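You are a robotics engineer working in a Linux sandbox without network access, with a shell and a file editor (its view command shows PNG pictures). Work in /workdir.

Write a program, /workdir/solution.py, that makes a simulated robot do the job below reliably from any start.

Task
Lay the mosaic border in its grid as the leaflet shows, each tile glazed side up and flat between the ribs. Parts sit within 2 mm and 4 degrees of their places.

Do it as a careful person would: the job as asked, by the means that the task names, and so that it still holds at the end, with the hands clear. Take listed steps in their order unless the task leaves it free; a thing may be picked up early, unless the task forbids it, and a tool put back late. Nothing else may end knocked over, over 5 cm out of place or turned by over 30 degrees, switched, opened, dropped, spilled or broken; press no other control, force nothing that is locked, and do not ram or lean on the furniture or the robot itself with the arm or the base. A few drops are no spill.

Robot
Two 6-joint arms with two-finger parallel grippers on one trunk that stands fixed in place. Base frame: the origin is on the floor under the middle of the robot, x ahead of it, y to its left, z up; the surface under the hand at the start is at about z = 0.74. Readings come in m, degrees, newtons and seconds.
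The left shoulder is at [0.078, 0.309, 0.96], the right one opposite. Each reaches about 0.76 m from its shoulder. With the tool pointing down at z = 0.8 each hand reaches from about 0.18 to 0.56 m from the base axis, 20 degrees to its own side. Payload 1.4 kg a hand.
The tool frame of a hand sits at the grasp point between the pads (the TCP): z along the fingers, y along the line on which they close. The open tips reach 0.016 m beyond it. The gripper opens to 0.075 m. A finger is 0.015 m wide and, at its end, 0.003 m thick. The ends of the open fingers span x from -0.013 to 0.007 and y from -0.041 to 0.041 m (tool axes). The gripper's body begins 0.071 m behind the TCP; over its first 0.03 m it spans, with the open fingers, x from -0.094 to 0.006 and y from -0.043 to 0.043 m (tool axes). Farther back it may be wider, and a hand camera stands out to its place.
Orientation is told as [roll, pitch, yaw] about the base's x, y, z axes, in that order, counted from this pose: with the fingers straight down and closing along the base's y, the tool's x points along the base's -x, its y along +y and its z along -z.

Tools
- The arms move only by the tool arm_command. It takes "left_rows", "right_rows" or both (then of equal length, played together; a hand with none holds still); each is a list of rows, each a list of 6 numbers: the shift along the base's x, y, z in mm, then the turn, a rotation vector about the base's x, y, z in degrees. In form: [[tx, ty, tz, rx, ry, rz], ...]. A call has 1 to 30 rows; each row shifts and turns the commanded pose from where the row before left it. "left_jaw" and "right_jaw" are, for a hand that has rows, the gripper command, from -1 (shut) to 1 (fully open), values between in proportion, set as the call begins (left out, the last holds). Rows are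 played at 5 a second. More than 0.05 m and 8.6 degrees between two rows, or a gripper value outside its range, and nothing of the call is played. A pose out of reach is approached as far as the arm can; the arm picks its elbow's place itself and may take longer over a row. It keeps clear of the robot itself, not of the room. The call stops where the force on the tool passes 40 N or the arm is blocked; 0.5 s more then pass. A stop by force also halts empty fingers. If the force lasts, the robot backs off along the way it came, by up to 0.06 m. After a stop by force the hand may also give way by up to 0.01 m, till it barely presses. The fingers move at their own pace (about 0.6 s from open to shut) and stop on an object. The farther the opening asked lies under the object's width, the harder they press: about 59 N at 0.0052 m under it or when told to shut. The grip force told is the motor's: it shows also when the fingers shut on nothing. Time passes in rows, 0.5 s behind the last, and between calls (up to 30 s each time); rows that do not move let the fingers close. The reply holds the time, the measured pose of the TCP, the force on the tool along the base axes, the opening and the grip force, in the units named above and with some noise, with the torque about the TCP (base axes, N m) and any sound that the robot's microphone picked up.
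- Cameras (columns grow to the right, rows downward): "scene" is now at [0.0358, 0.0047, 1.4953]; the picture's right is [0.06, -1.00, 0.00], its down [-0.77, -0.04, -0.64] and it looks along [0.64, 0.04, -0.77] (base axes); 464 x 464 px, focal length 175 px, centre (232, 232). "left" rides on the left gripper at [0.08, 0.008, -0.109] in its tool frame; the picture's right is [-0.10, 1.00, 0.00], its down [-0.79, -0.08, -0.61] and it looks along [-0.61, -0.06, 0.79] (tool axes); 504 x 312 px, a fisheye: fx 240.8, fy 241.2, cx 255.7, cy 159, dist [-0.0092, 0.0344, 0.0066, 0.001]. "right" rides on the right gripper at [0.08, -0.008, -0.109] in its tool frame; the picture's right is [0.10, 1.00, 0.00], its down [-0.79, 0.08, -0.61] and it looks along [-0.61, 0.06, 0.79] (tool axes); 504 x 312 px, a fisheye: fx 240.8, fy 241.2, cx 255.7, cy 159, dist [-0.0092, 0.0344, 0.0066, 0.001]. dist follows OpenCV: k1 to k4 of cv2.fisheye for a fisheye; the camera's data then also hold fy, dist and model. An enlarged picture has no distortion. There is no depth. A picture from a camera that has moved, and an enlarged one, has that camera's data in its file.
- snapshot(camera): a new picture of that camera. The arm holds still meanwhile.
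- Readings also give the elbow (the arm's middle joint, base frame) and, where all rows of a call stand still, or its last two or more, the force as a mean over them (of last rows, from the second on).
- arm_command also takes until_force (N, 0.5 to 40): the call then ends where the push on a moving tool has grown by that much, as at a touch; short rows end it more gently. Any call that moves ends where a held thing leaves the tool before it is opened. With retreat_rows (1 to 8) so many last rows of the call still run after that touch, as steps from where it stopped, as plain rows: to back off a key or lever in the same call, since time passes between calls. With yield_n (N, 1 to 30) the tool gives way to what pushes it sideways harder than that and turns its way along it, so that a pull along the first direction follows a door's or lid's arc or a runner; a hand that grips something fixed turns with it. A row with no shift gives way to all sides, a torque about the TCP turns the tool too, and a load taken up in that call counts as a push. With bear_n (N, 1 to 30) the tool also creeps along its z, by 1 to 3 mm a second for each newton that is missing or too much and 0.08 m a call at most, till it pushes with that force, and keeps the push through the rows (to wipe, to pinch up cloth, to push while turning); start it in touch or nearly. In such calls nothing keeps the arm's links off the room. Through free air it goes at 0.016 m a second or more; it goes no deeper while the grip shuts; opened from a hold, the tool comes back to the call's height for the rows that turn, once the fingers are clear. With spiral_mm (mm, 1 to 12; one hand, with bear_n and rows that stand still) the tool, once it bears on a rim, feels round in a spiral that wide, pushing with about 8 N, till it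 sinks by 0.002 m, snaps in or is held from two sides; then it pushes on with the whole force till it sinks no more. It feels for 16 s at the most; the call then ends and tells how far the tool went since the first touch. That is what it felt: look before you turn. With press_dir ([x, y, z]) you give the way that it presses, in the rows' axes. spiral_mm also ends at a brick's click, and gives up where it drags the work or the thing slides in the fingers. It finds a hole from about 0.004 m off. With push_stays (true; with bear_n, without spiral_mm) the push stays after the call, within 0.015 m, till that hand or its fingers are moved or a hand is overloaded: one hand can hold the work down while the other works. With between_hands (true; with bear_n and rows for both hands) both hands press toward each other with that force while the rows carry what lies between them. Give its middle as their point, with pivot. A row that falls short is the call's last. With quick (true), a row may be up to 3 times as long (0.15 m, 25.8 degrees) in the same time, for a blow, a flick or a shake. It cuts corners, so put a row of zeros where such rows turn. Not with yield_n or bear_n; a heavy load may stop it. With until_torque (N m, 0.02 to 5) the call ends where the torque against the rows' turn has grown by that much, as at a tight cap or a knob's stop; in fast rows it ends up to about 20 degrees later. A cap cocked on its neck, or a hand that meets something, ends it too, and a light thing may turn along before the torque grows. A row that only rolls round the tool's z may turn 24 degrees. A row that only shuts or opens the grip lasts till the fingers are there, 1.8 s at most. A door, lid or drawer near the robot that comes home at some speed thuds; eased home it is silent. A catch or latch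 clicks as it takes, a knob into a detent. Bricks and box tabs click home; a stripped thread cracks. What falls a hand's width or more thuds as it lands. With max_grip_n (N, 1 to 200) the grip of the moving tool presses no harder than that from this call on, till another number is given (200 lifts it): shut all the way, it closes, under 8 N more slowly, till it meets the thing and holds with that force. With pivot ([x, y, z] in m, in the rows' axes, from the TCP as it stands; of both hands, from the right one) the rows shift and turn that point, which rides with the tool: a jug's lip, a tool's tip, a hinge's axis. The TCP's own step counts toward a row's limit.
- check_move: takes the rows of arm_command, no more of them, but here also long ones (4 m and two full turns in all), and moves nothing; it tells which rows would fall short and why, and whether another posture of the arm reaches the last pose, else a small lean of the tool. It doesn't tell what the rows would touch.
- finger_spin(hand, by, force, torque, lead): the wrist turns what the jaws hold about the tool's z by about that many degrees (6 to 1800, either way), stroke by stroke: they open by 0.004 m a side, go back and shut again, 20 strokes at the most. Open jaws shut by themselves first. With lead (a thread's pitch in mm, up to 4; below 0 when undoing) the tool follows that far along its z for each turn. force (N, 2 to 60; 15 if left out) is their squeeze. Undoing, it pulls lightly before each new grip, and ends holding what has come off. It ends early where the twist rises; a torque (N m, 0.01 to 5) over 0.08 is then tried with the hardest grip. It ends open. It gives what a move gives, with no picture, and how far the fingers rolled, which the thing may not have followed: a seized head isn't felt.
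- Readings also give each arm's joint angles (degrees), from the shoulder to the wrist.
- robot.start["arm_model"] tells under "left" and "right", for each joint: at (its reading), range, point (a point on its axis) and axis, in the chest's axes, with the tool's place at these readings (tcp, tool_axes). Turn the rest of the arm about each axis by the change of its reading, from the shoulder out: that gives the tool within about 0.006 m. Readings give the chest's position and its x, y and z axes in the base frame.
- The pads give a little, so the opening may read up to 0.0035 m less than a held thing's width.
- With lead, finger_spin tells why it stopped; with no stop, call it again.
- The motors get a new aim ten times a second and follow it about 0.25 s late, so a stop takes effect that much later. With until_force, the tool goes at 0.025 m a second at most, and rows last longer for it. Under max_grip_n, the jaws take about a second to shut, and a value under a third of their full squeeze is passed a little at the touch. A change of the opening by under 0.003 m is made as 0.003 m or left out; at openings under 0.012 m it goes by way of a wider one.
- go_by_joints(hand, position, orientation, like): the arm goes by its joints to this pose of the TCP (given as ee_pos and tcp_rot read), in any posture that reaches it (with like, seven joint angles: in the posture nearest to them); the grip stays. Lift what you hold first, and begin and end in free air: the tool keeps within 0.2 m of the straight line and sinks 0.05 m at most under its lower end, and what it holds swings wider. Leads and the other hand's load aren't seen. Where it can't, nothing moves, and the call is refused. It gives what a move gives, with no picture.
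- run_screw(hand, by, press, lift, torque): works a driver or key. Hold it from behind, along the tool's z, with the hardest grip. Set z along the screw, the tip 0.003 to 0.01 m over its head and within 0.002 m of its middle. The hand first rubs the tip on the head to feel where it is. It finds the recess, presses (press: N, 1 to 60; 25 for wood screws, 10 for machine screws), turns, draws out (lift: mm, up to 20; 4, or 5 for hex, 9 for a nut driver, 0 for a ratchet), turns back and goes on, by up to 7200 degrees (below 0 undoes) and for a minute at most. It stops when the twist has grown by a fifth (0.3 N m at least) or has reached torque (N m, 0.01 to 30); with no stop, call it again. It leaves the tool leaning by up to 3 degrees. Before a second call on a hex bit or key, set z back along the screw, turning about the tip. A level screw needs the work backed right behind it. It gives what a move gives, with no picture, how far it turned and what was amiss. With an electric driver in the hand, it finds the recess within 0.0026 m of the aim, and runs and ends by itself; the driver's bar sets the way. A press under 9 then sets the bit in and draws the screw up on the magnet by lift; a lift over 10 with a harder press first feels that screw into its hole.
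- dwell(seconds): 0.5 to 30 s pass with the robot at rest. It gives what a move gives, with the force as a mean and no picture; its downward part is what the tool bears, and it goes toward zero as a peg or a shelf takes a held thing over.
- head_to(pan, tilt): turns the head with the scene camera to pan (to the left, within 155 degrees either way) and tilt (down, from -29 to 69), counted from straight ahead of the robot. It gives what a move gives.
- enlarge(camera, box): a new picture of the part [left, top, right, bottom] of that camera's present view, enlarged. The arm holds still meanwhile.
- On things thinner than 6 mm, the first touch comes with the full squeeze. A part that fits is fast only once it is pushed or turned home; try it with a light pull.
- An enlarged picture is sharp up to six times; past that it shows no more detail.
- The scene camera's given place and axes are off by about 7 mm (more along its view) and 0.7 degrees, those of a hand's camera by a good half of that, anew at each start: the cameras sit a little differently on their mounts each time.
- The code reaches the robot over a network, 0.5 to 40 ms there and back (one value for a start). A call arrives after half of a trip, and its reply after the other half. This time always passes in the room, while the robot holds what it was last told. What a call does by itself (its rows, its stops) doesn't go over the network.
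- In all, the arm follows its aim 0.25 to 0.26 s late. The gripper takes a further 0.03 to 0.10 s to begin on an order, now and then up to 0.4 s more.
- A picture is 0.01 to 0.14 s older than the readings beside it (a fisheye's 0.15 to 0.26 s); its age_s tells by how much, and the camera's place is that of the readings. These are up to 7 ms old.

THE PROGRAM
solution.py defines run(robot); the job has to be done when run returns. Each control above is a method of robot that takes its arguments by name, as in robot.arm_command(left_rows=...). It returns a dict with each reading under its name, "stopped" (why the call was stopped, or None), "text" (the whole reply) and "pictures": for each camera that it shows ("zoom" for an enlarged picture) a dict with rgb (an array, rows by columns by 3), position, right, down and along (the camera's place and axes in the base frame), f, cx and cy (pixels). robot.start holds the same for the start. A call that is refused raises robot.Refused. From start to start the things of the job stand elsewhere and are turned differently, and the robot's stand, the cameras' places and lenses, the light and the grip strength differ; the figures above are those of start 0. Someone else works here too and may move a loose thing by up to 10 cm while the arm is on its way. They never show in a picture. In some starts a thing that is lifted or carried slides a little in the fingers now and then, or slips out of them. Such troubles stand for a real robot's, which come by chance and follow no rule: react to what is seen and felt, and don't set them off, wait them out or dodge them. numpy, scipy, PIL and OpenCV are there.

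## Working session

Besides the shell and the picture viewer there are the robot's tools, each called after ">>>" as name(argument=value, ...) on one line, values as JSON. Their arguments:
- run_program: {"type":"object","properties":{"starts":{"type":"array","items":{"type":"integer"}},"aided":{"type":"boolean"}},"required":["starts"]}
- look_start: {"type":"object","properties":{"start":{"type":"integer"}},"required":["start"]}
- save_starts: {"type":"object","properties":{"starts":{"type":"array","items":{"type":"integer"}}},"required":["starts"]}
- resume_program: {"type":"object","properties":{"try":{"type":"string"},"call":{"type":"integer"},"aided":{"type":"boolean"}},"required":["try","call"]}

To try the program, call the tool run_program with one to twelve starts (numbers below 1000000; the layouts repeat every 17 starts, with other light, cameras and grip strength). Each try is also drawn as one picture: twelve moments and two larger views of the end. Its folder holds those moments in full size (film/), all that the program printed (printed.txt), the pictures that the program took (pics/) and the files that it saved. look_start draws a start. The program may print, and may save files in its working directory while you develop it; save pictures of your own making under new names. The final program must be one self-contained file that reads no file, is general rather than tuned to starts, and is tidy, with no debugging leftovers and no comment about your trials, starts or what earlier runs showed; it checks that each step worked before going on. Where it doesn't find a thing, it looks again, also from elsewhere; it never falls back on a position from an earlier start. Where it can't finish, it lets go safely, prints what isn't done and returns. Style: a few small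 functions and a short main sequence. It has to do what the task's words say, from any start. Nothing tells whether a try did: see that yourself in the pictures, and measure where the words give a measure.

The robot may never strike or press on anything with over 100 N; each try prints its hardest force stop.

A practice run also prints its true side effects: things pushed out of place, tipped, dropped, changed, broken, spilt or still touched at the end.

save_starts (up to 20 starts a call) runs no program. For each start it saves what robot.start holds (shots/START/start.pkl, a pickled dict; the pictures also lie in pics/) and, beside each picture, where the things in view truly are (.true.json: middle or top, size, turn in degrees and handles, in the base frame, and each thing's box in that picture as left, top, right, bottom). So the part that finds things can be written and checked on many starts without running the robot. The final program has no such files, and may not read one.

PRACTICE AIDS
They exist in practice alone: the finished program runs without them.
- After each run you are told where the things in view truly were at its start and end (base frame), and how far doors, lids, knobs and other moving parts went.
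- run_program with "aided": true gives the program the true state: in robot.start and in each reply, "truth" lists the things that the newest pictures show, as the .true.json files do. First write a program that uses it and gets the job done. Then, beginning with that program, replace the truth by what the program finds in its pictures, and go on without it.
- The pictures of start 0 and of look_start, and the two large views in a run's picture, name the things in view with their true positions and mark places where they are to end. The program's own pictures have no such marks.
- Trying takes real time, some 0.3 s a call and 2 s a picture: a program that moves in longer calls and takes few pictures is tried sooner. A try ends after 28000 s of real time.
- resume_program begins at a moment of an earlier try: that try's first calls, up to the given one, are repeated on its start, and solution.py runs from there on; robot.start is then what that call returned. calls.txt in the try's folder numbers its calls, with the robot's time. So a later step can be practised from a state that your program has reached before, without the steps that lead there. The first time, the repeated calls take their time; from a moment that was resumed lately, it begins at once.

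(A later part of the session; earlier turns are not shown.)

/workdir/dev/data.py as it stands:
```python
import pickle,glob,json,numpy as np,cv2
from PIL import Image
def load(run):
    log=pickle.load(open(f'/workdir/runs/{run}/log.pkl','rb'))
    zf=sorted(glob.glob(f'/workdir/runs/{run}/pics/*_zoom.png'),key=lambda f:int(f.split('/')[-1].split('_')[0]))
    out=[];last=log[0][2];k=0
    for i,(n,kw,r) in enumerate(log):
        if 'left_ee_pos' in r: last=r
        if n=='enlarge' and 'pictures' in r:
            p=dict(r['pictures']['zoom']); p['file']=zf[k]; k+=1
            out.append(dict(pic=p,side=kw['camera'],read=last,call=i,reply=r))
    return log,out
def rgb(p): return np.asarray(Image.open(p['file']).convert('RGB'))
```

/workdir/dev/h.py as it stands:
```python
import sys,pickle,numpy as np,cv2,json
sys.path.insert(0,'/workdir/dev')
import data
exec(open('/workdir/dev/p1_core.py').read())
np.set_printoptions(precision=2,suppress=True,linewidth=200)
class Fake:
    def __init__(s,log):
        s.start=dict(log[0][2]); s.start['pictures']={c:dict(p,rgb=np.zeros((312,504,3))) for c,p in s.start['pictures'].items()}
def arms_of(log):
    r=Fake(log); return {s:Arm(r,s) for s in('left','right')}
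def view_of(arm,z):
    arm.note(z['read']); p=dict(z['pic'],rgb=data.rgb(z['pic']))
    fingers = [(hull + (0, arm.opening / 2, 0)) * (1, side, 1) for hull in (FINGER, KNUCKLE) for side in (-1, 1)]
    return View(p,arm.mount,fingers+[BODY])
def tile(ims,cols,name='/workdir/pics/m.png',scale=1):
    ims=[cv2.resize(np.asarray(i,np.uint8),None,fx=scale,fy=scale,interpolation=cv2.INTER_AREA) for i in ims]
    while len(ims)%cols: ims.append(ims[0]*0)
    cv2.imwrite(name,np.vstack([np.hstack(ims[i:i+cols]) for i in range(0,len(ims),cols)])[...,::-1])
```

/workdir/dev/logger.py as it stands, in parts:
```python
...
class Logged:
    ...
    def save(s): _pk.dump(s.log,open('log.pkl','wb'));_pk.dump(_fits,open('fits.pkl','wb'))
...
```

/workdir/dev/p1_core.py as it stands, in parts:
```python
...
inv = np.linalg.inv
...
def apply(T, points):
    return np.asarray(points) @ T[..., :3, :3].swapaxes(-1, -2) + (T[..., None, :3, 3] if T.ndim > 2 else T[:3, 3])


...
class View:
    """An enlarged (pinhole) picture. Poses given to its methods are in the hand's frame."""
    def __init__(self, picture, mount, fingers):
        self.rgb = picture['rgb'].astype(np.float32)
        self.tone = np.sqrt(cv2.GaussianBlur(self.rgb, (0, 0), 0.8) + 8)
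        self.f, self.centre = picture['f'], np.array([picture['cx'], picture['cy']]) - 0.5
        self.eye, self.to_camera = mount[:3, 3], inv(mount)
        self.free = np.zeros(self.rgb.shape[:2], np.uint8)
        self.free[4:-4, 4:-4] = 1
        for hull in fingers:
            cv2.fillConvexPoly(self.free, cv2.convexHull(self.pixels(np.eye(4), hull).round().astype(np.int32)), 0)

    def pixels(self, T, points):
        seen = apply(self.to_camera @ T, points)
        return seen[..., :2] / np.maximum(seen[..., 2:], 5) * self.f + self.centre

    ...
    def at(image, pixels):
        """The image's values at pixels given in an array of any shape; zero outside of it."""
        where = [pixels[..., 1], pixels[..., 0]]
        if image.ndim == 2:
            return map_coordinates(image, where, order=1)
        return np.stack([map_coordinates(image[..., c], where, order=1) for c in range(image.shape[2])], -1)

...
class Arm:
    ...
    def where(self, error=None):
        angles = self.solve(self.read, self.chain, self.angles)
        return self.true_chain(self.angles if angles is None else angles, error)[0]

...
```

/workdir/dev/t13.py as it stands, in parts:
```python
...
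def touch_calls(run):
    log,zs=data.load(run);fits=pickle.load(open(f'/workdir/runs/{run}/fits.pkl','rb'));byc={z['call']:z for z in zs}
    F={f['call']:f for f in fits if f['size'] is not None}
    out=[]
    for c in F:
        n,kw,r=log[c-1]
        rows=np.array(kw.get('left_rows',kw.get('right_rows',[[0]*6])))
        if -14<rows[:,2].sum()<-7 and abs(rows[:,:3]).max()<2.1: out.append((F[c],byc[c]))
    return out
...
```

>>> run_program(starts=[0,6], aided=true)

```text
start 0: the program ran to its end; ended at 617 s after 411 calls; force stops 0; side effects: none; picture: runs/012_start0/film.png
truly, at the start (base frame, m): mosaic grid middle [0.46, -0.02, 0.756], turned -90.0 degrees; square mosaic tile middle [0.505, -0.242, 0.754], turned -89.0 degrees; narrow mosaic tile middle [0.421, 0.284, 0.754], turned -92.0 degrees; square mosaic tile middle [0.598, -0.317, 0.754], turned -50.0 degrees; narrow mosaic tile middle [0.505, 0.202, 0.754], turned -86.0 degrees; square mosaic tile middle [0.587, -0.12, 0.754], turned -87.0 degrees; narrow mosaic tile middle [0.421, -0.324, 0.754], turned -87.0 degrees; square mosaic tile middle [0.505, -0.324, 0.754], turned -91.0 degrees; narrow mosaic tile middle [0.589, 0.202, 0.754], turned -90.0 degrees; square mosaic tile middle [0.505, 0.284, 0.754], turned -89.0 degrees; square mosaic tile middle [0.569, 0.089, 0.754], turned 17.0 degrees; narrow mosaic tile middle [0.437, -0.24, 0.754], turned -75.0 degrees; square mosaic tile middle [0.421, 0.202, 0.754], turned -92.0 degrees; narrow mosaic tile middle [0.587, -0.02, 0.754], turned -87.0 degrees; square mosaic tile middle [0.589, 0.284, 0.754], turned -93.0 degrees; square mosaic tile middle [0.589, -0.242, 0.754], turned -89.0 degrees
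truly, at the end (base frame, m): mosaic grid middle [0.46, -0.019, 0.756], turned -90.0 degrees; square mosaic tile middle [0.489, -0.045, 0.764], turned -90.0 degrees; narrow mosaic tile middle [0.489, 0.07, 0.764], turned -90.0 degrees; square mosaic tile middle [0.438, 0.057, 0.764], turned -90.0 degrees; narrow mosaic tile middle [0.438, 0.019, 0.764], turned -90.0 degrees; square mosaic tile middle [0.438, -0.147, 0.764], turned -90.0 degrees; narrow mosaic tile middle [0.489, -0.006, 0.764], turned -90.0 degrees; square mosaic tile middle [0.488, -0.122, 0.764], turned -90.0 degrees; narrow mosaic tile middle [0.438, -0.057, 0.764], turned -90.0 degrees; square mosaic tile middle [0.488, 0.108, 0.764], turned -90.0 degrees; square mosaic tile middle [0.438, -0.095, 0.764], turned 90.0 degrees; narrow mosaic tile middle [0.489, -0.083, 0.764], turned -90.0 degrees; square mosaic tile middle [0.488, 0.032, 0.764], turned -90.0 degrees; narrow mosaic tile middle [0.488, -0.159, 0.764], turned -90.0 degrees; square mosaic tile middle [0.437, 0.108, 0.764], turned -90.0 degrees; square mosaic tile middle [0.437, -0.02, 0.764], turned -90.0 degrees
 0.35 -0.08 -0.02] 0.61
   steer 0 [ 0.33  0.4  -1.36  0.04 -0.02  0.06]
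  held [-0.37 -0.16 -0.25 -0.65 -2.21 -0.58] 0.57 [-1.27 -0.07  0.03 -0.02 -0.12 -0.25] 0.56
  grid [ 0.9   2.47 -2.01  0.32  0.19  0.02] 0.69
   steer 0 [ 0.73 -1.16 -1.22 -0.03 -0.19  0.1 ]
  held [-0.67 -0.19 -0.05 -1.21 -1.91 -1.  ] 0.65 [-1.28  0.22  0.01 -0.01 -0.08  0.06] 0.58
  grid [ 1.32  1.5  -3.53  0.33 -0.03 -0.01] 0.53
   steer 0 [ 0.12 -0.03  3.82  0.15  0.34 -0.  ]
  held [-0.59 -0.15 -0.06 -0.65 -2.12 -0.63] 0.66 [-1.28 -0.11  0.04 -0.04 -0.15 -0.15] 0.55
  grid [ 1.59  1.28 -3.18  0.35 -0.08 -0.01] 0.67
   steer 0 [-0.09  0.13 -0.06 -0.06  0.19 -0.08]
LAID [ 0.12  0.31  0.23  0.14 -1.47 -0.15] 0.56 0.73 truth [0.1 0.5 0. ] 0
PLAN right square [ 587. -120.] 3.0000000000000004 20
  tile [0.26 1.24 1.05 0.01 0.26 0.45] 0.88 tips over mat 22.89
   steer 20 [-1.13  0.42  0.12 -0.15  0.1   0.19]
  tile [-0.03  0.08  1.31 -0.07  0.47 -0.2 ] 0.83 tips over mat 2.71
   steer 0 [-0.04 -0.21  0.29 -0.26  0.41 -0.22]
TOUCH [-3.4, -0.5, 5.3]
  tile [-0.23 -0.12  0.61 -0.17  0.55 -0.1 ] 0.87 tips over mat -0.46
width 47.0
  picked [ 0.98  0.14  0.    0.   -0.   -0.06] 0.7507418397626113
  held [-0.37 -0.05  0.57 -0.34 -0.24 -0.61] 0.75 [ 0.18 -0.03  0.13 -0.   -0.38 -0.36] 0.74
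  held [-1.49 -0.04  0.93  0.1  -1.47  0.04] 0.8 [-1.07  0.07  0.18  0.01 -0.32  0.08] 0.73
  grid [-0.86 -1.15  2.44 -0.04  0.18 -0.23] 0.84
   steer 10 [ 0.59  0.76 -3.67 -0.05 -0.41 -0.05]
  held [-1.73  0.03  1.11 -0.09 -1.35 -0.17] 0.86 [-0.99  0.08  0.1   0.05 -0.33  0.19] 0.66
  grid [-0.95 -1.89  2.45  0.02  0.11 -0.19] 0.85
   steer 0 [ 0.71  0.12  0.28  0.06 -0.14  0.08]
  held [-1.23 -0.02  0.7   0.27 -1.65  0.24] 0.86 [-0.99  0.05  0.14  0.01 -0.35  0.11] 0.67
  grid [-1.1  -1.47  2.34 -0.01  0.09 -0.22] 0.83
   steer 0 [-0.9  -0.56 -0.1  -0.1   0.18  0.03]
  held [-1.69  0.03  1.07 -0.02 -1.33 -0.12] 0.86 [-1.06  0.16  0.16  0.07 -0.3   0.17] 0.66
  grid [-0.94 -1.43  2.66 -0.03  0.08 -0.18] 0.86
   steer 0 [-1.39  0.22 -0.01 -0.36  0.27  0.09]
  held [-1.2   0.01  0.68  0.14 -1.68  0.11] 0.91 [-1.   -0.11  0.13 -0.07 -0.36 -0.1 ] 0.74
  grid [-1.   -1.26  2.33 -0.07  0.06 -0.09] 0.8
   steer 0 [-0.12 -0.68 -0.5   0.25 -0.08 -0.29]
  held [-1.75  0.01  1.12 -0.05 -1.35 -0.12] 0.86 [-0.99  0.06  0.12  0.05 -0.39  0.18] 0.73
  grid [-1.28 -0.69  2.59 -0.05  0.08 -0.05] 0.72
   steer 0 [ 0.44 -0.09  0.55  0.14 -0.1   0.04]
LAID [-1.1  -0.39  1.76  0.07 -0.72  0.16] 0.43 0.87 truth [0.1 0.5 0. ] 0

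start 6: the program crashed; ended at 305 s after 206 calls; force stops 0; side effects: none; picture: runs/012_start6/film.png
truly, at the start (base frame, m): mosaic grid middle [0.46, 0.03, 0.756], turned -90.0 degrees; square mosaic tile middle [0.505, -0.192, 0.754], turned -89.0 degrees; narrow mosaic tile middle [0.421, 0.334, 0.754], turned -92.0 degrees; square mosaic tile middle [0.589, -0.274, 0.754], turned -91.0 degrees; narrow mosaic tile middle [0.496, 0.235, 0.754], turned -169.0 degrees; square mosaic tile middle [0.587, -0.07, 0.754], turned -87.0 degrees; narrow mosaic tile middle [0.421, -0.274, 0.754], turned -87.0 degrees; square mosaic tile middle [0.505, -0.274, 0.754], turned -91.0 degrees; narrow mosaic tile middle [0.589, 0.252, 0.754], turned -90.0 degrees; square mosaic tile middle [0.493, 0.351, 0.754], turned 109.0 degrees; square mosaic tile middle [0.574, 0.131, 0.754], turned 0.0 degrees; narrow mosaic tile middle [0.41, -0.202, 0.754], turned 6.0 degrees; square mosaic tile middle [0.421, 0.252, 0.754], turned -92.0 degrees; narrow mosaic tile middle [0.587, 0.03, 0.754], turned -87.0 degrees; square mosaic tile middle [0.589, 0.334, 0.754], turned -93.0 degrees; square mosaic tile middle [0.589, -0.192, 0.754], turned -89.0 degrees
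truly, at the end (base frame, m): mosaic grid middle [0.46, 0.03, 0.756], turned -90.0 degrees; square mosaic tile middle [0.504, -0.187, 0.754], turned -88.0 degrees; narrow mosaic tile middle [0.489, 0.119, 0.764], turned -90.0 degrees; square mosaic tile middle [0.589, -0.274, 0.754], turned -91.0 degrees; narrow mosaic tile middle [0.489, 0.043, 0.764], turned -90.0 degrees; square mosaic tile middle [0.587, -0.07, 0.754], turned -87.0 degrees; narrow mosaic tile middle [0.488, -0.033, 0.764], turned -90.0 degrees; square mosaic tile middle [0.505, -0.274, 0.754], turned -91.0 degrees; narrow mosaic tile middle [0.589, 0.252, 0.754], turned -90.0 degrees; square mosaic tile middle [0.489, 0.158, 0.764], turned 180.0 degrees; square mosaic tile middle [0.574, 0.131, 0.754], turned 0.0 degrees; narrow mosaic tile middle [0.41, -0.202, 0.754], turned 6.0 degrees; square mosaic tile middle [0.488, 0.081, 0.764], turned -90.0 degrees; narrow mosaic tile middle [0.587, 0.03, 0.754], turned -87.0 degrees; square mosaic tile middle [0.489, 0.004, 0.764], turned -90.0 degrees; square mosaic tile middle [0.589, -0.192, 0.754], turned -89.0 degrees
8  0.01  0.1  -0.08] 0.7 tips over mat 25.29
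   steer 20 [-0.95 -0.33 -2.29 -0.08 -0.09 -0.2 ]
  tile [-0.09  0.01 -1.62  0.02  0.18  0.08] 0.74 tips over mat 2.8
   steer 0 [ 0.01  0.93  0.2  -0.09  0.3  -0.12]
TOUCH [0.5, 0.7, 10.5]
  tile [-0.38 -0.52 -2.59 -0.    0.27 -0.03] 0.7 tips over mat -0.11
width 21.4
  picked [ 0.07  0.05 -0.    0.    0.   -0.27] 0.3966480446927375
  held [ 0.    0.04  0.17 -0.17  0.06  0.21] 0.87 [ 0.11  0.09  0.02 -0.01 -0.03  0.31] 0.84
  held [-0.07  0.02 -0.05  0.03  0.41  0.15] 0.61 [-0.3  -0.04  0.01 -0.   -0.03 -0.09] 0.56
  grid [-0.18 -1.65 -0.74 -0.22  0.21 -0.28] 0.8
   steer 10 [ 0.53  2.23  0.17  0.15 -0.3   0.17]
  held [-0.59 -0.12  0.4  -0.06  0.1   0.48] 0.79 [-0.33 -0.05  0.03 -0.   -0.04  0.58] 0.6
  grid [-0.06 -1.85 -0.65 -0.19  0.18 -0.25] 0.72
   steer 0 [-0.21 -0.65 -0.96  0.03  0.03 -0.07]
  held [-0.75 -0.12  0.6   0.11  0.27  0.34] 0.83 [-0.39 -0.11  0.04  0.01 -0.05  0.13] 0.7
  grid [ 0.19 -2.27 -0.38 -0.15  0.19 -0.22] 0.71
   steer 0 [ 0.31 -0.32  0.15 -0.1   0.32 -0.02]
LAID [-0.86  0.21  1.39 -0.11  0.72  0.03] 0.77 0.76 truth [-0.9   0.75  0.  ] 0
PLAN right square [ 505. -192.] 1.0 5
  tile [ 0.07  0.84 -1.07 -0.08  0.07  0.55] 0.88 tips over mat 26.24
   steer 20 [ 0.5   0.47 -3.24  0.06 -0.16  0.22]
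  tile [-0.18 -0.13 -1.02 -0.11  0.24 -0.06] 0.75 tips over mat 2.37
   steer 0 [-0.47  0.28  0.63 -0.17  0.41  0.23]
TOUCH [1.0, 0.2, 7.3]
  tile [-0.48 -0.14 -1.95 -0.11  0.31 -0.05] 0.82 tips over mat 0.06
width 47.0
  picked [ 0.01  0.22 -0.   -0.    0.01  0.32] 0.40372670807453415
Traceback (most recent call last):
  File "solution.py", line 569, in run
    try: _run(L)
         ~~~~^^^
  File "solution.py", line 518, in run
    a.go(moved(a.where(),(0,0,45)))
    ~~~~^^^^^^^^^^^^^^^^^^^^^^^^^^^
  File "solution.py", line 401, in go
    self.follow([self.chain(self.aim(target))[0] for target in targets], **options)
    ~~~~~~~~~~~^^^^^^^^^^^^^^^^^^^^^^^^^^^^^^^^^^^^^^^^^^^^^^^^^^^^^^^^^^^^^^^^^^^^
  File "solution.py", line 392, in follow
    raise Trouble(f'the {self.side} arm was held up ({self.stopped or "it fell short"})')
<run_path>.Trouble: the right arm was held up (stopped in row 3 (right hand): the held thing left the tool; the commanded pose is now the measured one)
```

```bash
cd /workdir; for r in 012_start0 012_start6; do grep -E "FLOOR|PLAN|TOUCH|picked|LAID|width" -A0 runs/$r/printed.txt | grep -v '^--' | paste -sd' ' | sed 's/PLAN/\nPLAN/g' | sed -E 's/([0-9]\.[0-9]{2})[0-9]+/\1/g'; grep -A1 TOUCH runs/$r/printed.txt | grep -o "mat.*" | paste -sd' '; grep -c "steer 0" runs/$r/printed.txt; done
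```

```text
FLOOR [-31.23 101.11   0.11  -0.21 -14.62  -0.26] -1.56 0.78 FLOOR [ -31.48 -102.14    0.3     0.05  -14.7     0.32] -1.23 0.74 
PLAN left square [505. 284.] 1.0 5 TOUCH [1.2, -1.6, 5.2] width 47.0   picked [ 0.52 -0.08 -0.    0.    0.01  0.28] 0.47 LAID [-1.34  0.4   2.8  -0.43  2.89 -0.07] 0.68 0.8 truth [-0.9 -0.5  0. ] 0 
PLAN left narrow [421. 284.] -2.0 5 TOUCH [0.6, 0.1, 7.6] width 21.4   picked [ 0.14 -0.12 -0.    0.    0.    0.04] 0.58 LAID [-0.8   0.63  1.82 -0.6   0.29 -0.11] 0.7 0.6 truth [0.1  0.75 0.  ] 0 
PLAN left square [421. 202.] -2.0 5 TOUCH [-0.2, 0.7, 4.5] width 47.0   picked [ 0.01 -0.2  -0.    0.    0.   -0.39] 0.60 LAID [ 0.29 -0.    0.33 -0.08  1.82  0.12] 0.72 0.7 truth [-0.9  0.   0. ] 0 
PLAN right narrow [ 421. -324.] 3.00 10 TOUCH [-1.1, 1.1, 7.6] width 21.4   picked [ 0.23  0.03 -0.    0.    0.   -0.06] 0.55 LAID [-1.13 -0.55  2.51  0.67  2.27  0.11] 0.83 0.88 truth [0.1  0.25 0.  ] 0 
PLAN right square [ 505. -242.] 1.0 5 TOUCH [-0.1, -0.1, 4.9] width 47.0   picked [ 0.28  0.23 -0.   -0.    0.    0.03] 0.69 LAID [ 0.44 -0.48  0.6   0.04  1.74  0.04] 0.63 0.7 truth [0.1 0.5 0. ] 0 
PLAN right narrow [ 437. -240.] 15.00 5 TOUCH [-2.1, 0.7, 7.2] width 21.4   picked [ 0.36  0.22  0.   -0.    0.   -0.04] 0.72 LAID [-0.7  -0.69  2.02  0.76  2.08  1.39] 0.72 0.54 truth [0.1  0.75 0.  ] 0 
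PLAN right square [ 505. -324.] -1.0 5 TOUCH [-0.3, 1.0, 2.8] width 47.0   picked [-0.01  0.22 -0.   -0.    0.01  0.12] 0.71 LAID [-1.44 -0.18  1.86  0.09  1.84  0.18] 0.33 0.91 truth [-0.9  0.   0. ] 0 
PLAN right narrow [587. -20.] 3.00 30 TOUCH [-3.8, -2.8, 5.4] width 21.3   picked [ 1.43 -0.05  0.    0.    0.    0.88] 0.63 LAID [-2.46 -1.    1.61  0.49  0.16  0.01] 0.7 0.54 truth [-0.9   1.25  0.  ] 0 
PLAN left square [589. 284.] -3.00 15 TOUCH [-0.4, -0.5, 3.4] width 47.0   picked [ 0.67 -0.08 -0.   -0.    0.    0.03] 0.44 LAID [-0.76  0.17  1.65 -0.57  1.26 -0.46] 0.8 0.78 truth [-0.9  0.5  0. ] 0 
PLAN right square [ 598. -317.] 40.0 15 TOUCH [-0.8, 0.8, 5.3] width 47.0   picked [-0.51  0.22  0.   -0.    0.    0.06] 0.62 LAID [-1.2  -0.34  2.89  0.61  1.54  0.37] 0.61 0.8 truth [0.1 0.5 0. ] 0 
PLAN left narrow [505. 202.] 4.0 5 TOUCH [1.4, -0.1, 9.3] width 21.4   picked [-0.06 -0.14 -0.    0.    0.   -0.06] 0.67 LAID [ 0.56  0.45  0.67 -0.34  0.33 -0.63] 0.65 0.52 truth [-0.9   0.75  0.  ] 0 
PLAN right square [ 589. -242.] 1.0 15 TOUCH [-2.1, -0.5, 3.6] width 47.0   picked [ 1.06  0.31  0.    0.   -0.01 -0.21] 0.70 LAID [-1.8   0.49  3.48  0.43  0.68  0.29] 0.63 0.82 truth [-0.9  0.   0. ] 0 
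PLAN left narrow [589. 202.] -0.0 15 TOUCH [0.9, -0.6, 6.4] width 21.4   picked [ 1.52 -0.23 -0.    0.    0.    0.01] 0.64 LAID [-0.91  0.51  2.08 -0.65  1.45 -0.32] 0.59 0.72 truth [0.1  1.25 0.  ] 0 
PLAN left square [569.  89.] -73.00 20 TOUCH [1.5, 0.0, 4.9] width 47.0   picked [ 0.36 -0.13 -0.    0.    0.01 -0.28] 0.63 LAID [ 0.12  0.31  0.23  0.14 -1.47 -0.15] 0.56 0.73 truth [0.1 0.5 0. ] 0 
PLAN right square [ 587. -120.] 3.00 20 TOUCH [-3.4, -0.5, 5.3] width 47.0   picked [ 0.98  0.14  0.    0.   -0.   -0.06] 0.75 LAID [-1.1  -0.39  1.76  0.07 -0.72  0.16] 0.43 0.87 truth [0.1 0.5 0. ] 0
mat -0.17 mat -0.16 mat -0.17 mat 0.03 mat -0.29 mat -0.33 mat -0.05 mat -0.74 mat -0.43 mat 0.11 mat 0.02 mat -0.69 mat -1.92 mat -0.03 mat -0.46
62
FLOOR [-30.15 103.21  -0.01   0.13 -14.85   0.02] -1.62 0.85 FLOOR [ -31.27 -103.33    0.33   -0.07  -14.77    0.22] -1.42 0.81 
PLAN left square [493. 351.] -71.00 5 TOUCH [-1.6, -0.1, 4.4] width 47.0   picked [-1.08 -0.1  -0.   -0.    0.01  0.13] 0.58 LAID [-1.4   0.83  3.17 -0.48  1.81 -0.18] 0.86 0.83 truth [0.1 0.5 0. ] 0 
PLAN left narrow [421. 334.] -2.0 5 TOUCH [-2.3, -0.2, 5.5] width 21.4   picked [ 0.37 -0.28 -0.    0.    0.   -0.06] 0.62 LAID [-1.22  0.25  2.99 -0.7   2.19 -0.02] 0.82 0.64 truth [ 0.1  -0.25  0.  ] 0 
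PLAN left square [421. 252.] -2.0 5 TOUCH [1.9, -1.0, 9.4] width 47.0   picked [ 0.79 -0.43  0.    0.   -0.01 -0.07] 0.78 LAID [-0.09  0.1   0.92 -0.27  1.72 -0.1 ] 0.68 0.83 truth [-0.9  0.   0. ] 0 
PLAN left narrow [496. 235.] -79.0 5 TOUCH [-2.0, -1.0, 2.6] width 21.4   picked [ 0.16 -0.16  0.   -0.    0.   -0.03] 0.81 LAID [-1.54  0.2   3.18 -0.82  3.16 -0.1 ] 0.68 0.85 truth [0.1  0.25 0.  ] 0 
PLAN left square [589. 334.] -3.00 10 TOUCH [0.9, -0.1, 4.5] width 47.0   picked [ 0.57 -0.07 -0.   -0.    0.01 -0.11] 0.58 LAID [ 0.03  0.18  1.07 -0.3   1.41  0.04] 0.7 0.84 truth [ 0.1 -0.5  0. ] 0 
PLAN right narrow [ 421. -274.] 3.00 5 TOUCH [0.5, 0.7, 10.5] width 21.4   picked [ 0.07  0.05 -0.    0.    0.   -0.27] 0.39 LAID [-0.86  0.21  1.39 -0.11  0.72  0.03] 0.77 0.76 truth [-0.9   0.75  0.  ] 0 
PLAN right square [ 505. -192.] 1.0 5 TOUCH [1.0, 0.2, 7.3] width 47.0   picked [ 0.01  0.22 -0.   -0.    0.01  0.32] 0.40
mat -0.61 mat -0.44 mat -0.53 mat -0.41 mat -0.83 mat -0.11 mat 0.06
28
```

```bash
cd /workdir; awk '/PLAN/{print} /held/{print} /grid/{print}' runs/012_start0/printed.txt | awk '/PLAN/{n=0} {if(n<5)print; n++}' | cut -c1-130
```

```text
PLAN left square [505. 284.] 1.0 5
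  held [-0.11  0.01  0.28  0.57  0.32  0.18] 0.7 [ 0.08 -0.09  0.03  0.03  0.03 -0.16] 0.75
  held [-0.21 -0.06  0.54 -0.4   0.79 -0.29] 0.69 [ 0.21 -0.19 -0.02 -0.02  0.08 -0.03] 0.65
  grid [0.9  1.55 0.56 0.14 0.16 0.27] 0.74
  held [-0.94  0.29  0.96 -0.25 -0.13  0.7 ] 0.61 [-0.13  0.27  0.08 -0.04 -0.14  1.28] 0.42
PLAN left narrow [421. 284.] -2.0 5
  held [-0.11  0.04  0.17  0.15  0.89 -0.18] 0.92 [ 0.1   0.02 -0.01  0.    0.08 -0.1 ] 0.67
  held [-0.92  0.19  1.62 -0.22  1.33 -0.13] 0.74 [ 0.19 -0.16  0.02  0.01 -0.02 -0.16] 0.61
  grid [0.77 1.73 0.28 0.15 0.22 0.24] 0.72
  held [-0.56  0.23  0.98  0.03  1.35 -0.23] 0.8 [ 0.13  0.03 -0.    0.01  0.1  -0.76] 0.67
PLAN left square [421. 202.] -2.0 5
  held [ 0.24 -0.09 -0.22 -0.11 -0.05 -0.26] 0.54 [ 0.13 -0.05 -0.05  0.02  0.05 -0.1 ] 0.53
  held [-0.73  0.35  1.07  0.2   1.39  0.03] 0.84 [ 0.1   0.58 -0.05  0.01  0.13 -0.07] 0.66
  grid [ 0.34  2.67 -1.55  0.37  0.27  0.29] 0.74
  held [-0.31  0.11  0.5  -0.03  0.84 -0.03] 0.79 [ 0.1  -0.01 -0.03 -0.02  0.13  0.02] 0.62
PLAN right narrow [ 421. -324.] 3.0000000000000004 10
  held [-0.28 -0.08  0.39 -0.44  0.77 -0.11] 0.76 [ 0.05 -0.04 -0.01  0.01  0.09 -0.08] 0.62
  held [-0.56 -0.16  0.9  -0.53  0.67 -0.12] 0.86 [ 0.19 -0.09  0.01 -0.02 -0.02  0.24] 0.53
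  grid [-0.24 -1.78 -1.16 -0.23  0.15 -0.22] 0.87
  held [ 0.35 -0.21 -0.17 -0.43 -0.07  0.14] 0.84 [ 0.23 -0.18 -0.02 -0.02 -0.01  0.22] 0.81
PLAN right square [ 505. -242.] 1.0 5
  held [-0.01 -0.05 -0.06 -0.12  0.56 -0.06] 0.7 [ 0.   -0.02 -0.06  0.01  0.16 -0.01] 0.63
  held [ 0.19 -0.22 -0.19  0.22 -0.32  0.06] 0.73 [ 0.05 -0.25 -0.01  0.02 -0.03 -0.02] 0.68
  grid [ 0.21 -2.42 -1.13  0.03  0.24 -0.15] 0.66
  held [ 0.17 -0.28 -0.19 -0.31 -0.27 -0.1 ] 0.65 [ 0.04 -0.19  0.   -0.04  0.01  0.03] 0.66
PLAN right narrow [ 437. -240.] 15.000000000000002 5
  held [-0.51 -0.04  0.73 -0.05  0.9   0.24] 0.93 [-0.01  0.01 -0.02 -0.    0.05  0.41] 0.76
  held [-0.05 -0.2   0.16 -0.24  0.59 -0.37] 0.77 [ 0.06 -0.19 -0.   -0.01  0.04 -0.49] 0.65
  grid [ 0.02 -1.93 -0.48 -0.05  0.23 -0.16] 0.81
  held [-2.28 -0.89  2.75 -0.02  1.76  0.04] 0.79 [-0.42 -1.02  0.05  0.   -0.11  0.4 ] 0.53
PLAN right square [ 505. -324.] -1.0 5
  held [-0.09 -0.02  0.17 -0.15  0.52  0.02] 0.85 [0.03 0.04 0.   0.01 0.21 0.13] 0.87
  held [ 0.04 -0.04  0.09 -0.27  0.67 -0.09] 0.92 [ 0.16  0.02 -0.07 -0.    0.27  0.08] 0.79
  grid [ 0.11 -1.99 -0.26 -0.32  0.09 -0.31] 0.67
  held [ 0.02 -0.11  0.16 -0.33  0.73 -0.18] 0.87 [ 0.18 -0.01 -0.06  0.01  0.26  0.06] 0.79
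PLAN right narrow [587. -20.] 3.0000000000000004 30
  held [-0.39  0.    0.21 -0.35  0.45 -0.14] 0.96 [ 0.06  0.09 -0.03 -0.02  0.16 -0.11] 0.84
  held [-0.84 -0.11  1.26 -0.6  -1.65 -1.02] 0.9 [ 0.01  0.29 -0.01  0.01  0.17  0.01] 0.88
  grid [ 0.36 -1.    1.24  0.04 -0.01 -0.13] 0.73
  held [ 0.25  0.16 -0.12  0.24  0.15 -0.01] 0.74 [ 0.1   0.17 -0.01 -0.01  0.06 -0.19] 0.65
PLAN left square [589. 284.] -3.0000000000000004 15
  held [-0.12 -0.01  0.08  0.41  0.76  0.13] 0.97 [ 0.1  -0.02 -0.1   0.07  0.37 -0.14] 0.72
  held [-0.26  0.22  0.2   0.66  1.03  0.4 ] 0.79 [ 0.13 -0.1  -0.1  -0.01  0.3  -0.14] 0.54
  grid [0.88 0.91 1.82 0.1  0.17 0.15] 0.71
  held [-0.88  0.16  0.01  1.13 -0.62  0.77] 0.72 [-0.94 -0.25  0.07 -0.01 -0.22 -0.3 ] 0.56
PLAN right square [ 598. -317.] 40.0 15
  held [ 0.17  0.06 -0.26  0.07  0.13  0.16] 0.75 [-0.05  0.04 -0.04  0.03  0.2   0.19] 0.8
  held [-1.73  0.08  1.09  1.22  0.    0.85] 0.78 [-0.84 -0.06  0.07 -0.06 -0.17 -0.16] 0.55
  grid [-0.   -3.11 -1.72 -0.11  0.06 -0.13] 0.69
  held [-1.99 -0.36  1.23 -0.76  0.51 -0.78] 0.66 [-0.89 -0.4   0.11 -0.07 -0.18 -0.17] 0.74
PLAN left narrow [505. 202.] 4.0 5
  held [ 0.07 -0.03 -0.12  0.08  0.35 -0.14] 0.95 [ 0.05 -0.02 -0.03  0.    0.07 -0.09] 0.78
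  held [ 0.28 -0.11 -0.25 -0.07  0.3  -0.37] 0.73 [ 0.17 -0.13 -0.05  0.    0.09 -0.29] 0.61
  grid [ 1.16  1.47 -0.66  0.05 -0.03  0.05] 0.61
  held [-0.72  0.64  1.17  0.24  1.63  0.2 ] 0.71 [ 0.13  0.29 -0.04  0.01  0.09  0.74] 0.62
PLAN right square [ 589. -242.] 1.0 15
  held [ 0.04 -0.05 -0.11  0.44  0.44  0.05] 0.73 [ 0.02 -0.02 -0.02  0.01  0.19 -0.25] 0.64
  held [-0.68 -0.28  0.5  -0.35  1.5  -0.47] 0.83 [-0.81 -0.37  0.02 -0.07 -0.06 -0.26] 0.83
  grid [-2.24 -1.15  2.59 -0.1  -0.04 -0.08] 0.87
  held [-1.08 -0.07  0.23  0.42  0.15  0.31] 0.88 [-0.9  -0.11  0.06  0.1   0.01  0.09] 0.88
PLAN left narrow [589. 202.] -0.0 15
  held [-0.5  -0.08  0.58  0.54  0.65 -0.44] 0.77 [ 0.12 -0.1  -0.01  0.03  0.07 -0.57] 0.8
  held [-1.6   0.58  0.9   0.48 -0.49  0.32] 0.74 [-0.95  0.56 -0.    0.    0.01  0.12] 0.41
  grid [ 0.6   1.92 -1.47  0.21  0.14  0.04] 0.69
  held [-1.74  0.22  0.98 -0.14 -0.44 -0.34] 0.76 [-1.03  0.48 -0.    0.    0.01  0.18] 0.47
PLAN left square [569.  89.] -73.00000000000001 20
  held [ 0.16 -0.1  -0.18  0.1   0.32  0.04] 0.8 [ 0.05 -0.04 -0.1  -0.02  0.26 -0.18] 0.86
  held [-0.6  -0.11  0.71 -0.64  0.13 -0.59] 0.7 [ 0.15 -0.12  0.11 -0.08 -0.2   0.02] 0.62
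  grid [ 0.51  2.38 -1.9   0.28  0.1   0.03] 0.61
  held [-0.64 -0.22 -0.01 -1.   -2.08 -1.06] 0.69 [-1.24 -0.12  0.02 -0.03 -0.14 -0.29] 0.62
PLAN right square [ 587. -120.] 3.0000000000000004 20
  held [-0.37 -0.05  0.57 -0.34 -0.24 -0.61] 0.75 [ 0.18 -0.03  0.13 -0.   -0.38 -0.36] 0.74
  held [-1.49 -0.04  0.93  0.1  -1.47  0.04] 0.8 [-1.07  0.07  0.18  0.01 -0.32  0.08] 0.73
  grid [-0.86 -1.15  2.44 -0.04  0.18 -0.23] 0.84
  held [-1.73  0.03  1.11 -0.09 -1.35 -0.17] 0.86 [-0.99  0.08  0.1   0.05 -0.33  0.19] 0.66
```

```bash
cd /workdir/dev; cat > ovz.py <<'EOF'
from h import *
# crop round the tile fit, enlarged, last tile fit only
run=sys.argv[1];log,zs=data.load(run);fits=pickle.load(open(f'/workdir/runs/{run}/fits.pkl','rb'))
byc={z['call']:z for z in zs};ims=[]
for c in map(int,sys.argv[3:]):
    c=max(k for k in byc if k<=c);fs=[f for f in fits if f['call']==c];ft=[f for f in fs if f['size'] is not None][-1]
    cx,cy=ft['spot'].mean(0).astype(int);x0,y0=np.clip(cx-125,0,254),np.clip(cy-110,0,304)
    im=cv2.resize((255*(data.rgb(byc[c]['pic'])/255)**0.7).astype(np.uint8)[y0:y0+200,x0:x0+250],None,fx=2,fy=2,interpolation=cv2.INTER_CUBIC)
    for f in [ft]+[f for f in fs if f['size'] is None][-1:]:
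        for p in f['spot']:
            x,y=((p-(x0,y0)+0.5)*2-0.5).round().astype(int)
            if 0<=x<im.shape[1]-1 and 0<=y<im.shape[0]-1: im[y:y+2,x:x+2]=(0,255,255) if f['size'] is not None else (255,0,255)
    cv2.putText(im,str(c)+' '+' '.join('%.2f'%f['share'] for f in fs)[:40],(5,15),0,0.5,(255,255,0));ims.append(im)
tile(ims,int(sys.argv[2]))
EOF
python3 - <<'EOF'
import pickle
fits=pickle.load(open('/workdir/runs/012_start0/fits.pkl','rb'))
print([f['call'] for f in fits if list(f['spread'])==[2,2,2,3,3,2]])
EOF
```

```text
[62, 82, 114, 137, 159, 183, 207, 231, 254, 279, 304, 329, 354, 382, 411]
```

```bash
cd /workdir/dev; python3 ovz.py 012_start0 3 62 137 207 228 231 276 351 408 411
```

```text
(no output)
```

View /workdir/pics/m.png

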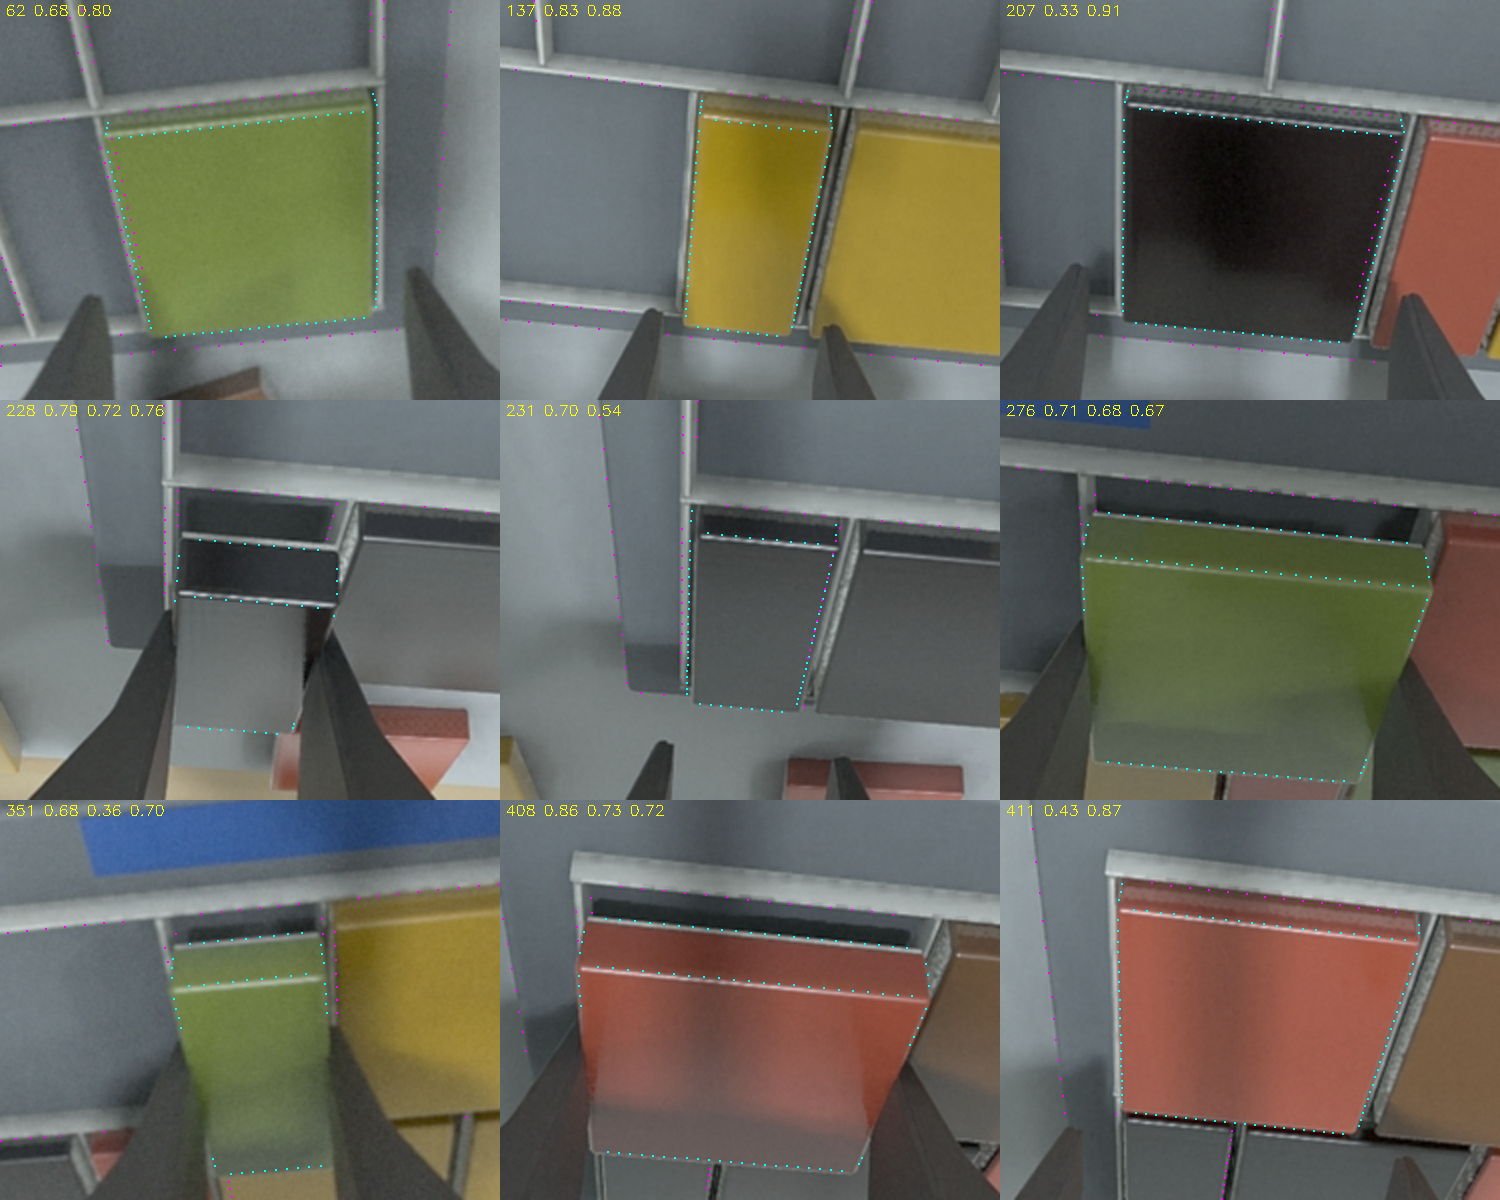

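```bash
cd /workdir/dev; cat > t14.py <<'EOF'
from h import *
ims=[]
for run in('012_start0','012_start6'):
    log,zs=data.load(run);fits=pickle.load(open(f'/workdir/runs/{run}/fits.pkl','rb'));byc={z['call']:z for z in zs}
    for f in [f for f in fits if f['size'] is None][:10]:
        z=byc[f['call']];v=View(dict(z['pic'],rgb=data.rgb(z['pic'])),inv(f['to_camera']),[]);T=f['T']
        xs,ys=np.arange(-85,-40,.1),np.arange(-80,80,.1)
        P=np.dstack([*np.meshgrid(xs,ys,indexing='ij'),np.zeros((len(xs),len(ys)))])
        px=v.pixels(T,P);im=v.at(v.rgb,px);ok=v.at(v.free,px)>0
        b=np.where(ok,np.sqrt(im[...,2])-np.sqrt(im[...,0]),np.nan)
        def edge(prof,ax,lo,hi,sg):
            d=sg*np.gradient(cv2.GaussianBlur(prof.astype(np.float32)[None],(0,0),2)[0]);m=(ax>lo)&(ax<hi)
            if np.isnan(d[m]).any(): return np.nan
            w=np.clip(d[m]-.5*d[m].max(),0,None);return (w*ax[m]).sum()/w.sum()
        import warnings;warnings.simplefilter('ignore')
        px_=np.nanmean(b[:,abs(ys)<50],1);py=np.nanmean(b[(xs>-63)&(xs<-57)],0)
        print(run,f['call'],apply(inv(T),v.eye).round(),np.array([edge(px_,xs,-69,-62,1),edge(px_,xs,-58,-52,-1),edge(py,ys,-66,-54,1),edge(py,ys,54,66,-1)]))
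        ims.append(cv2.resize(255*(im/255)**.7,None,fx=.47,fy=.47,interpolation=cv2.INTER_AREA))
tile([ims[i] for i in(1,2,4,6,7,9,11,12)],2)
EOF
python3 t14.py
```

```text
012_start0 10 [-163.  107.  306.] [-66.08 -56.14 -59.47  60.19]
012_start0 12 [-111.  168.  224.] [-66.04 -56.07 -59.61  60.19]
012_start0 14 [-152.    7.  142.] [-65.86 -55.74    nan  59.92]
012_start0 16 [-97. 126. 153.] [nan nan nan 60.]
012_start0 20 [-135.  109.  101.] [-65.89 -55.73    nan  59.94]
012_start0 29 [-158. -107.  303.] [-66.   -55.96 -60.3   59.48]
012_start0 31 [-106. -166.  219.] [-65.97 -55.94 -60.22  59.83]
012_start0 33 [-148.   -9.  142.] [-65.84 -55.66 -60.13    nan]
012_start0 35 [ -93. -130.  149.] [nan nan nan nan]
012_start0 39 [-131. -111.   98.] [-65.85 -55.65 -59.86    nan]
012_start6 10 [-154.  127.  306.] [-66.07 -56.03 -59.83  60.04]
012_start6 12 [-105.  175.  220.] [-65.99 -55.96 -60.06  60.03]
012_start6 14 [-147.   15.  140.] [-65.85 -55.66    nan  60.12]
012_start6 16 [-94. 135. 150.] [nan nan nan nan]
012_start6 20 [-132.  115.   99.] [-65.87 -55.64    nan  59.81]
012_start6 29 [-158. -118.  313.] [-66.04 -56.04 -60.35  59.34]
012_start6 31 [-110. -172.  228.] [-66.   -55.97 -60.27  59.82]
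012_start6 33 [-154.   -9.  149.] [-65.86 -55.7  -60.09    nan]
012_start6 35 [ -98. -130.  157.] [   nan -55.82 -59.92    nan]
012_start6 39 [-136. -114.  108.] [-65.87 -55.68 -59.9     nan]
```

View /workdir/pics/m.png

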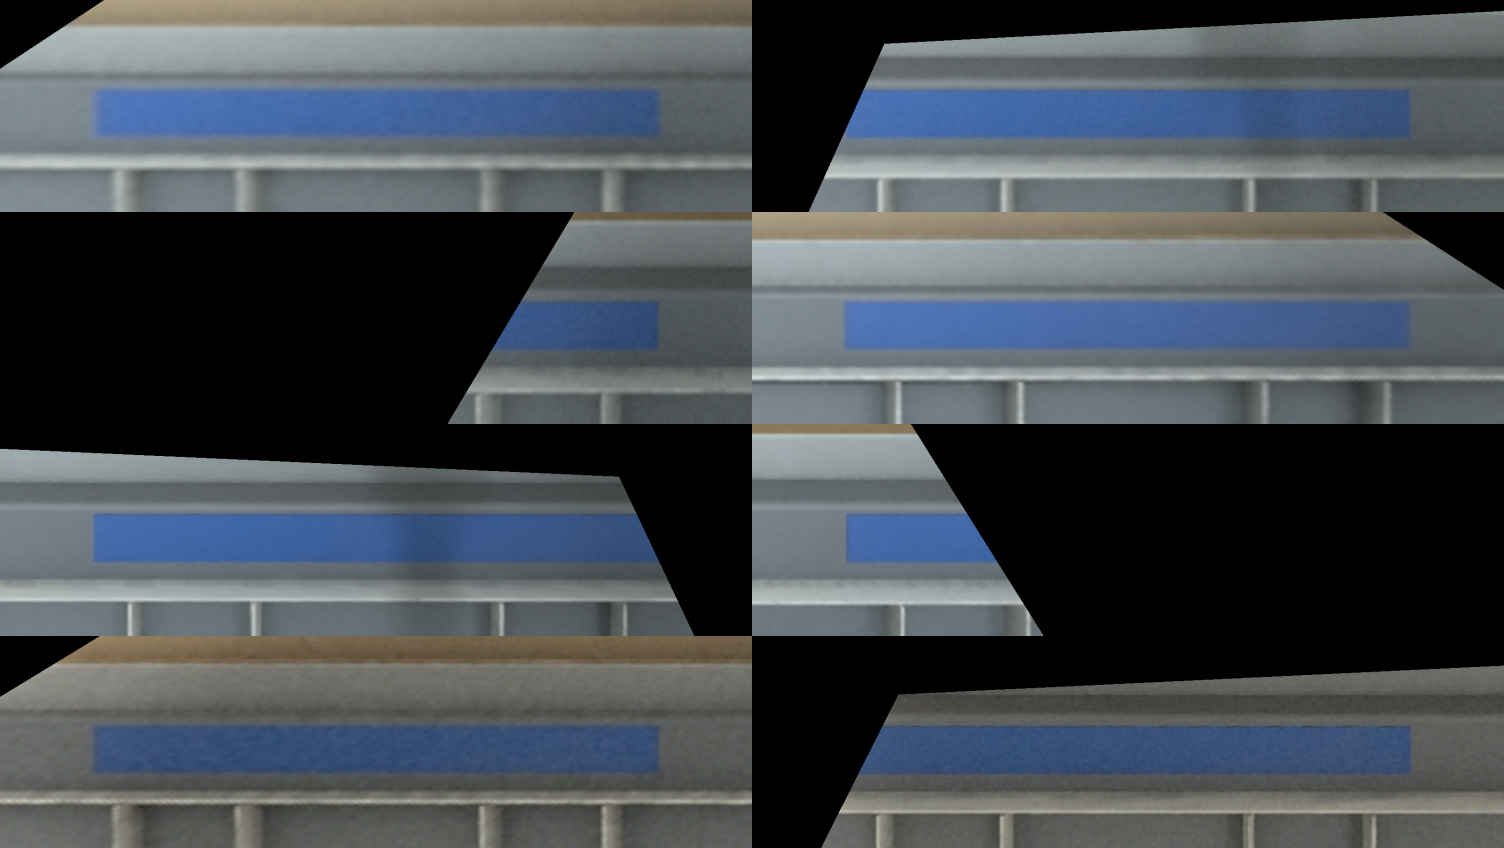

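```bash
cd /workdir; python3 - <<'EOF'
from PIL import Image
ims=[Image.open(f'runs/005_start{s}/pics/016_zoom.png').rotate(180) for s in(1,4)]
im=Image.new('RGB',(1008,504));[im.paste(i,(504*k,0)) for k,i in enumerate(ims)];im.resize((1512,756),Image.LANCZOS).save('pics/m.png')
EOF
python3 - <<'EOF'
import json,glob
for s in range(17):
    t=json.load(open(glob.glob(f'/workdir/shots/{s}/pics/000_scene.true.json')[0]))
    t=t if isinstance(t,list) else t.get('things',t)
    print(s,[(q['name'],q.get('centre'),q.get('yaw')) for q in t if 'tile' not in q['name']])
EOF
```

```text
0 [('mosaic grid', [0.46, -0.02, 0.756], -90.0)]
1 [('mosaic grid', [0.46, -0.02, 0.756], -90.0)]
2 [('mosaic grid', [0.46, -0.02, 0.756], -90.0)]
3 [('mosaic grid', [0.46, 0.08, 0.756], -90.0)]
4 [('mosaic grid', [0.464, 0.124, 0.756], -92.0)]
5 [('mosaic grid', [0.46, -0.02, 0.756], -90.0)]
6 [('mosaic grid', [0.46, 0.03, 0.756], -90.0)]
7 [('mosaic grid', [0.459, -0.015, 0.756], -92.0)]
8 [('mosaic grid', [0.46, -0.07, 0.756], -90.0)]
9 [('mosaic grid', [0.46, 0.08, 0.756], -90.0)]
10 [('mosaic grid', [0.46, -0.02, 0.756], -90.0)]
11 [('mosaic grid', [0.46, 0.13, 0.756], -90.0)]
12 [('mosaic grid', [0.46, -0.07, 0.756], -90.0)]
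13 [('mosaic grid', [0.46, 0.03, 0.756], -90.0)]
14 [('mosaic grid', [0.46, 0.08, 0.756], -90.0)]
15 [('mosaic grid', [0.46, -0.07, 0.756], -90.0)]
16 [('mosaic grid', [0.462, 0.024, 0.756], -88.0)]Traceback (most recent call last):
  File "<stdin>", line 2, in <module>
    fp = builtins.open(filename, "rb")
FileNotFoundError: [Errno 2] No such file or directory: 'runs/005_start4/pics/016_zoom.png'
```

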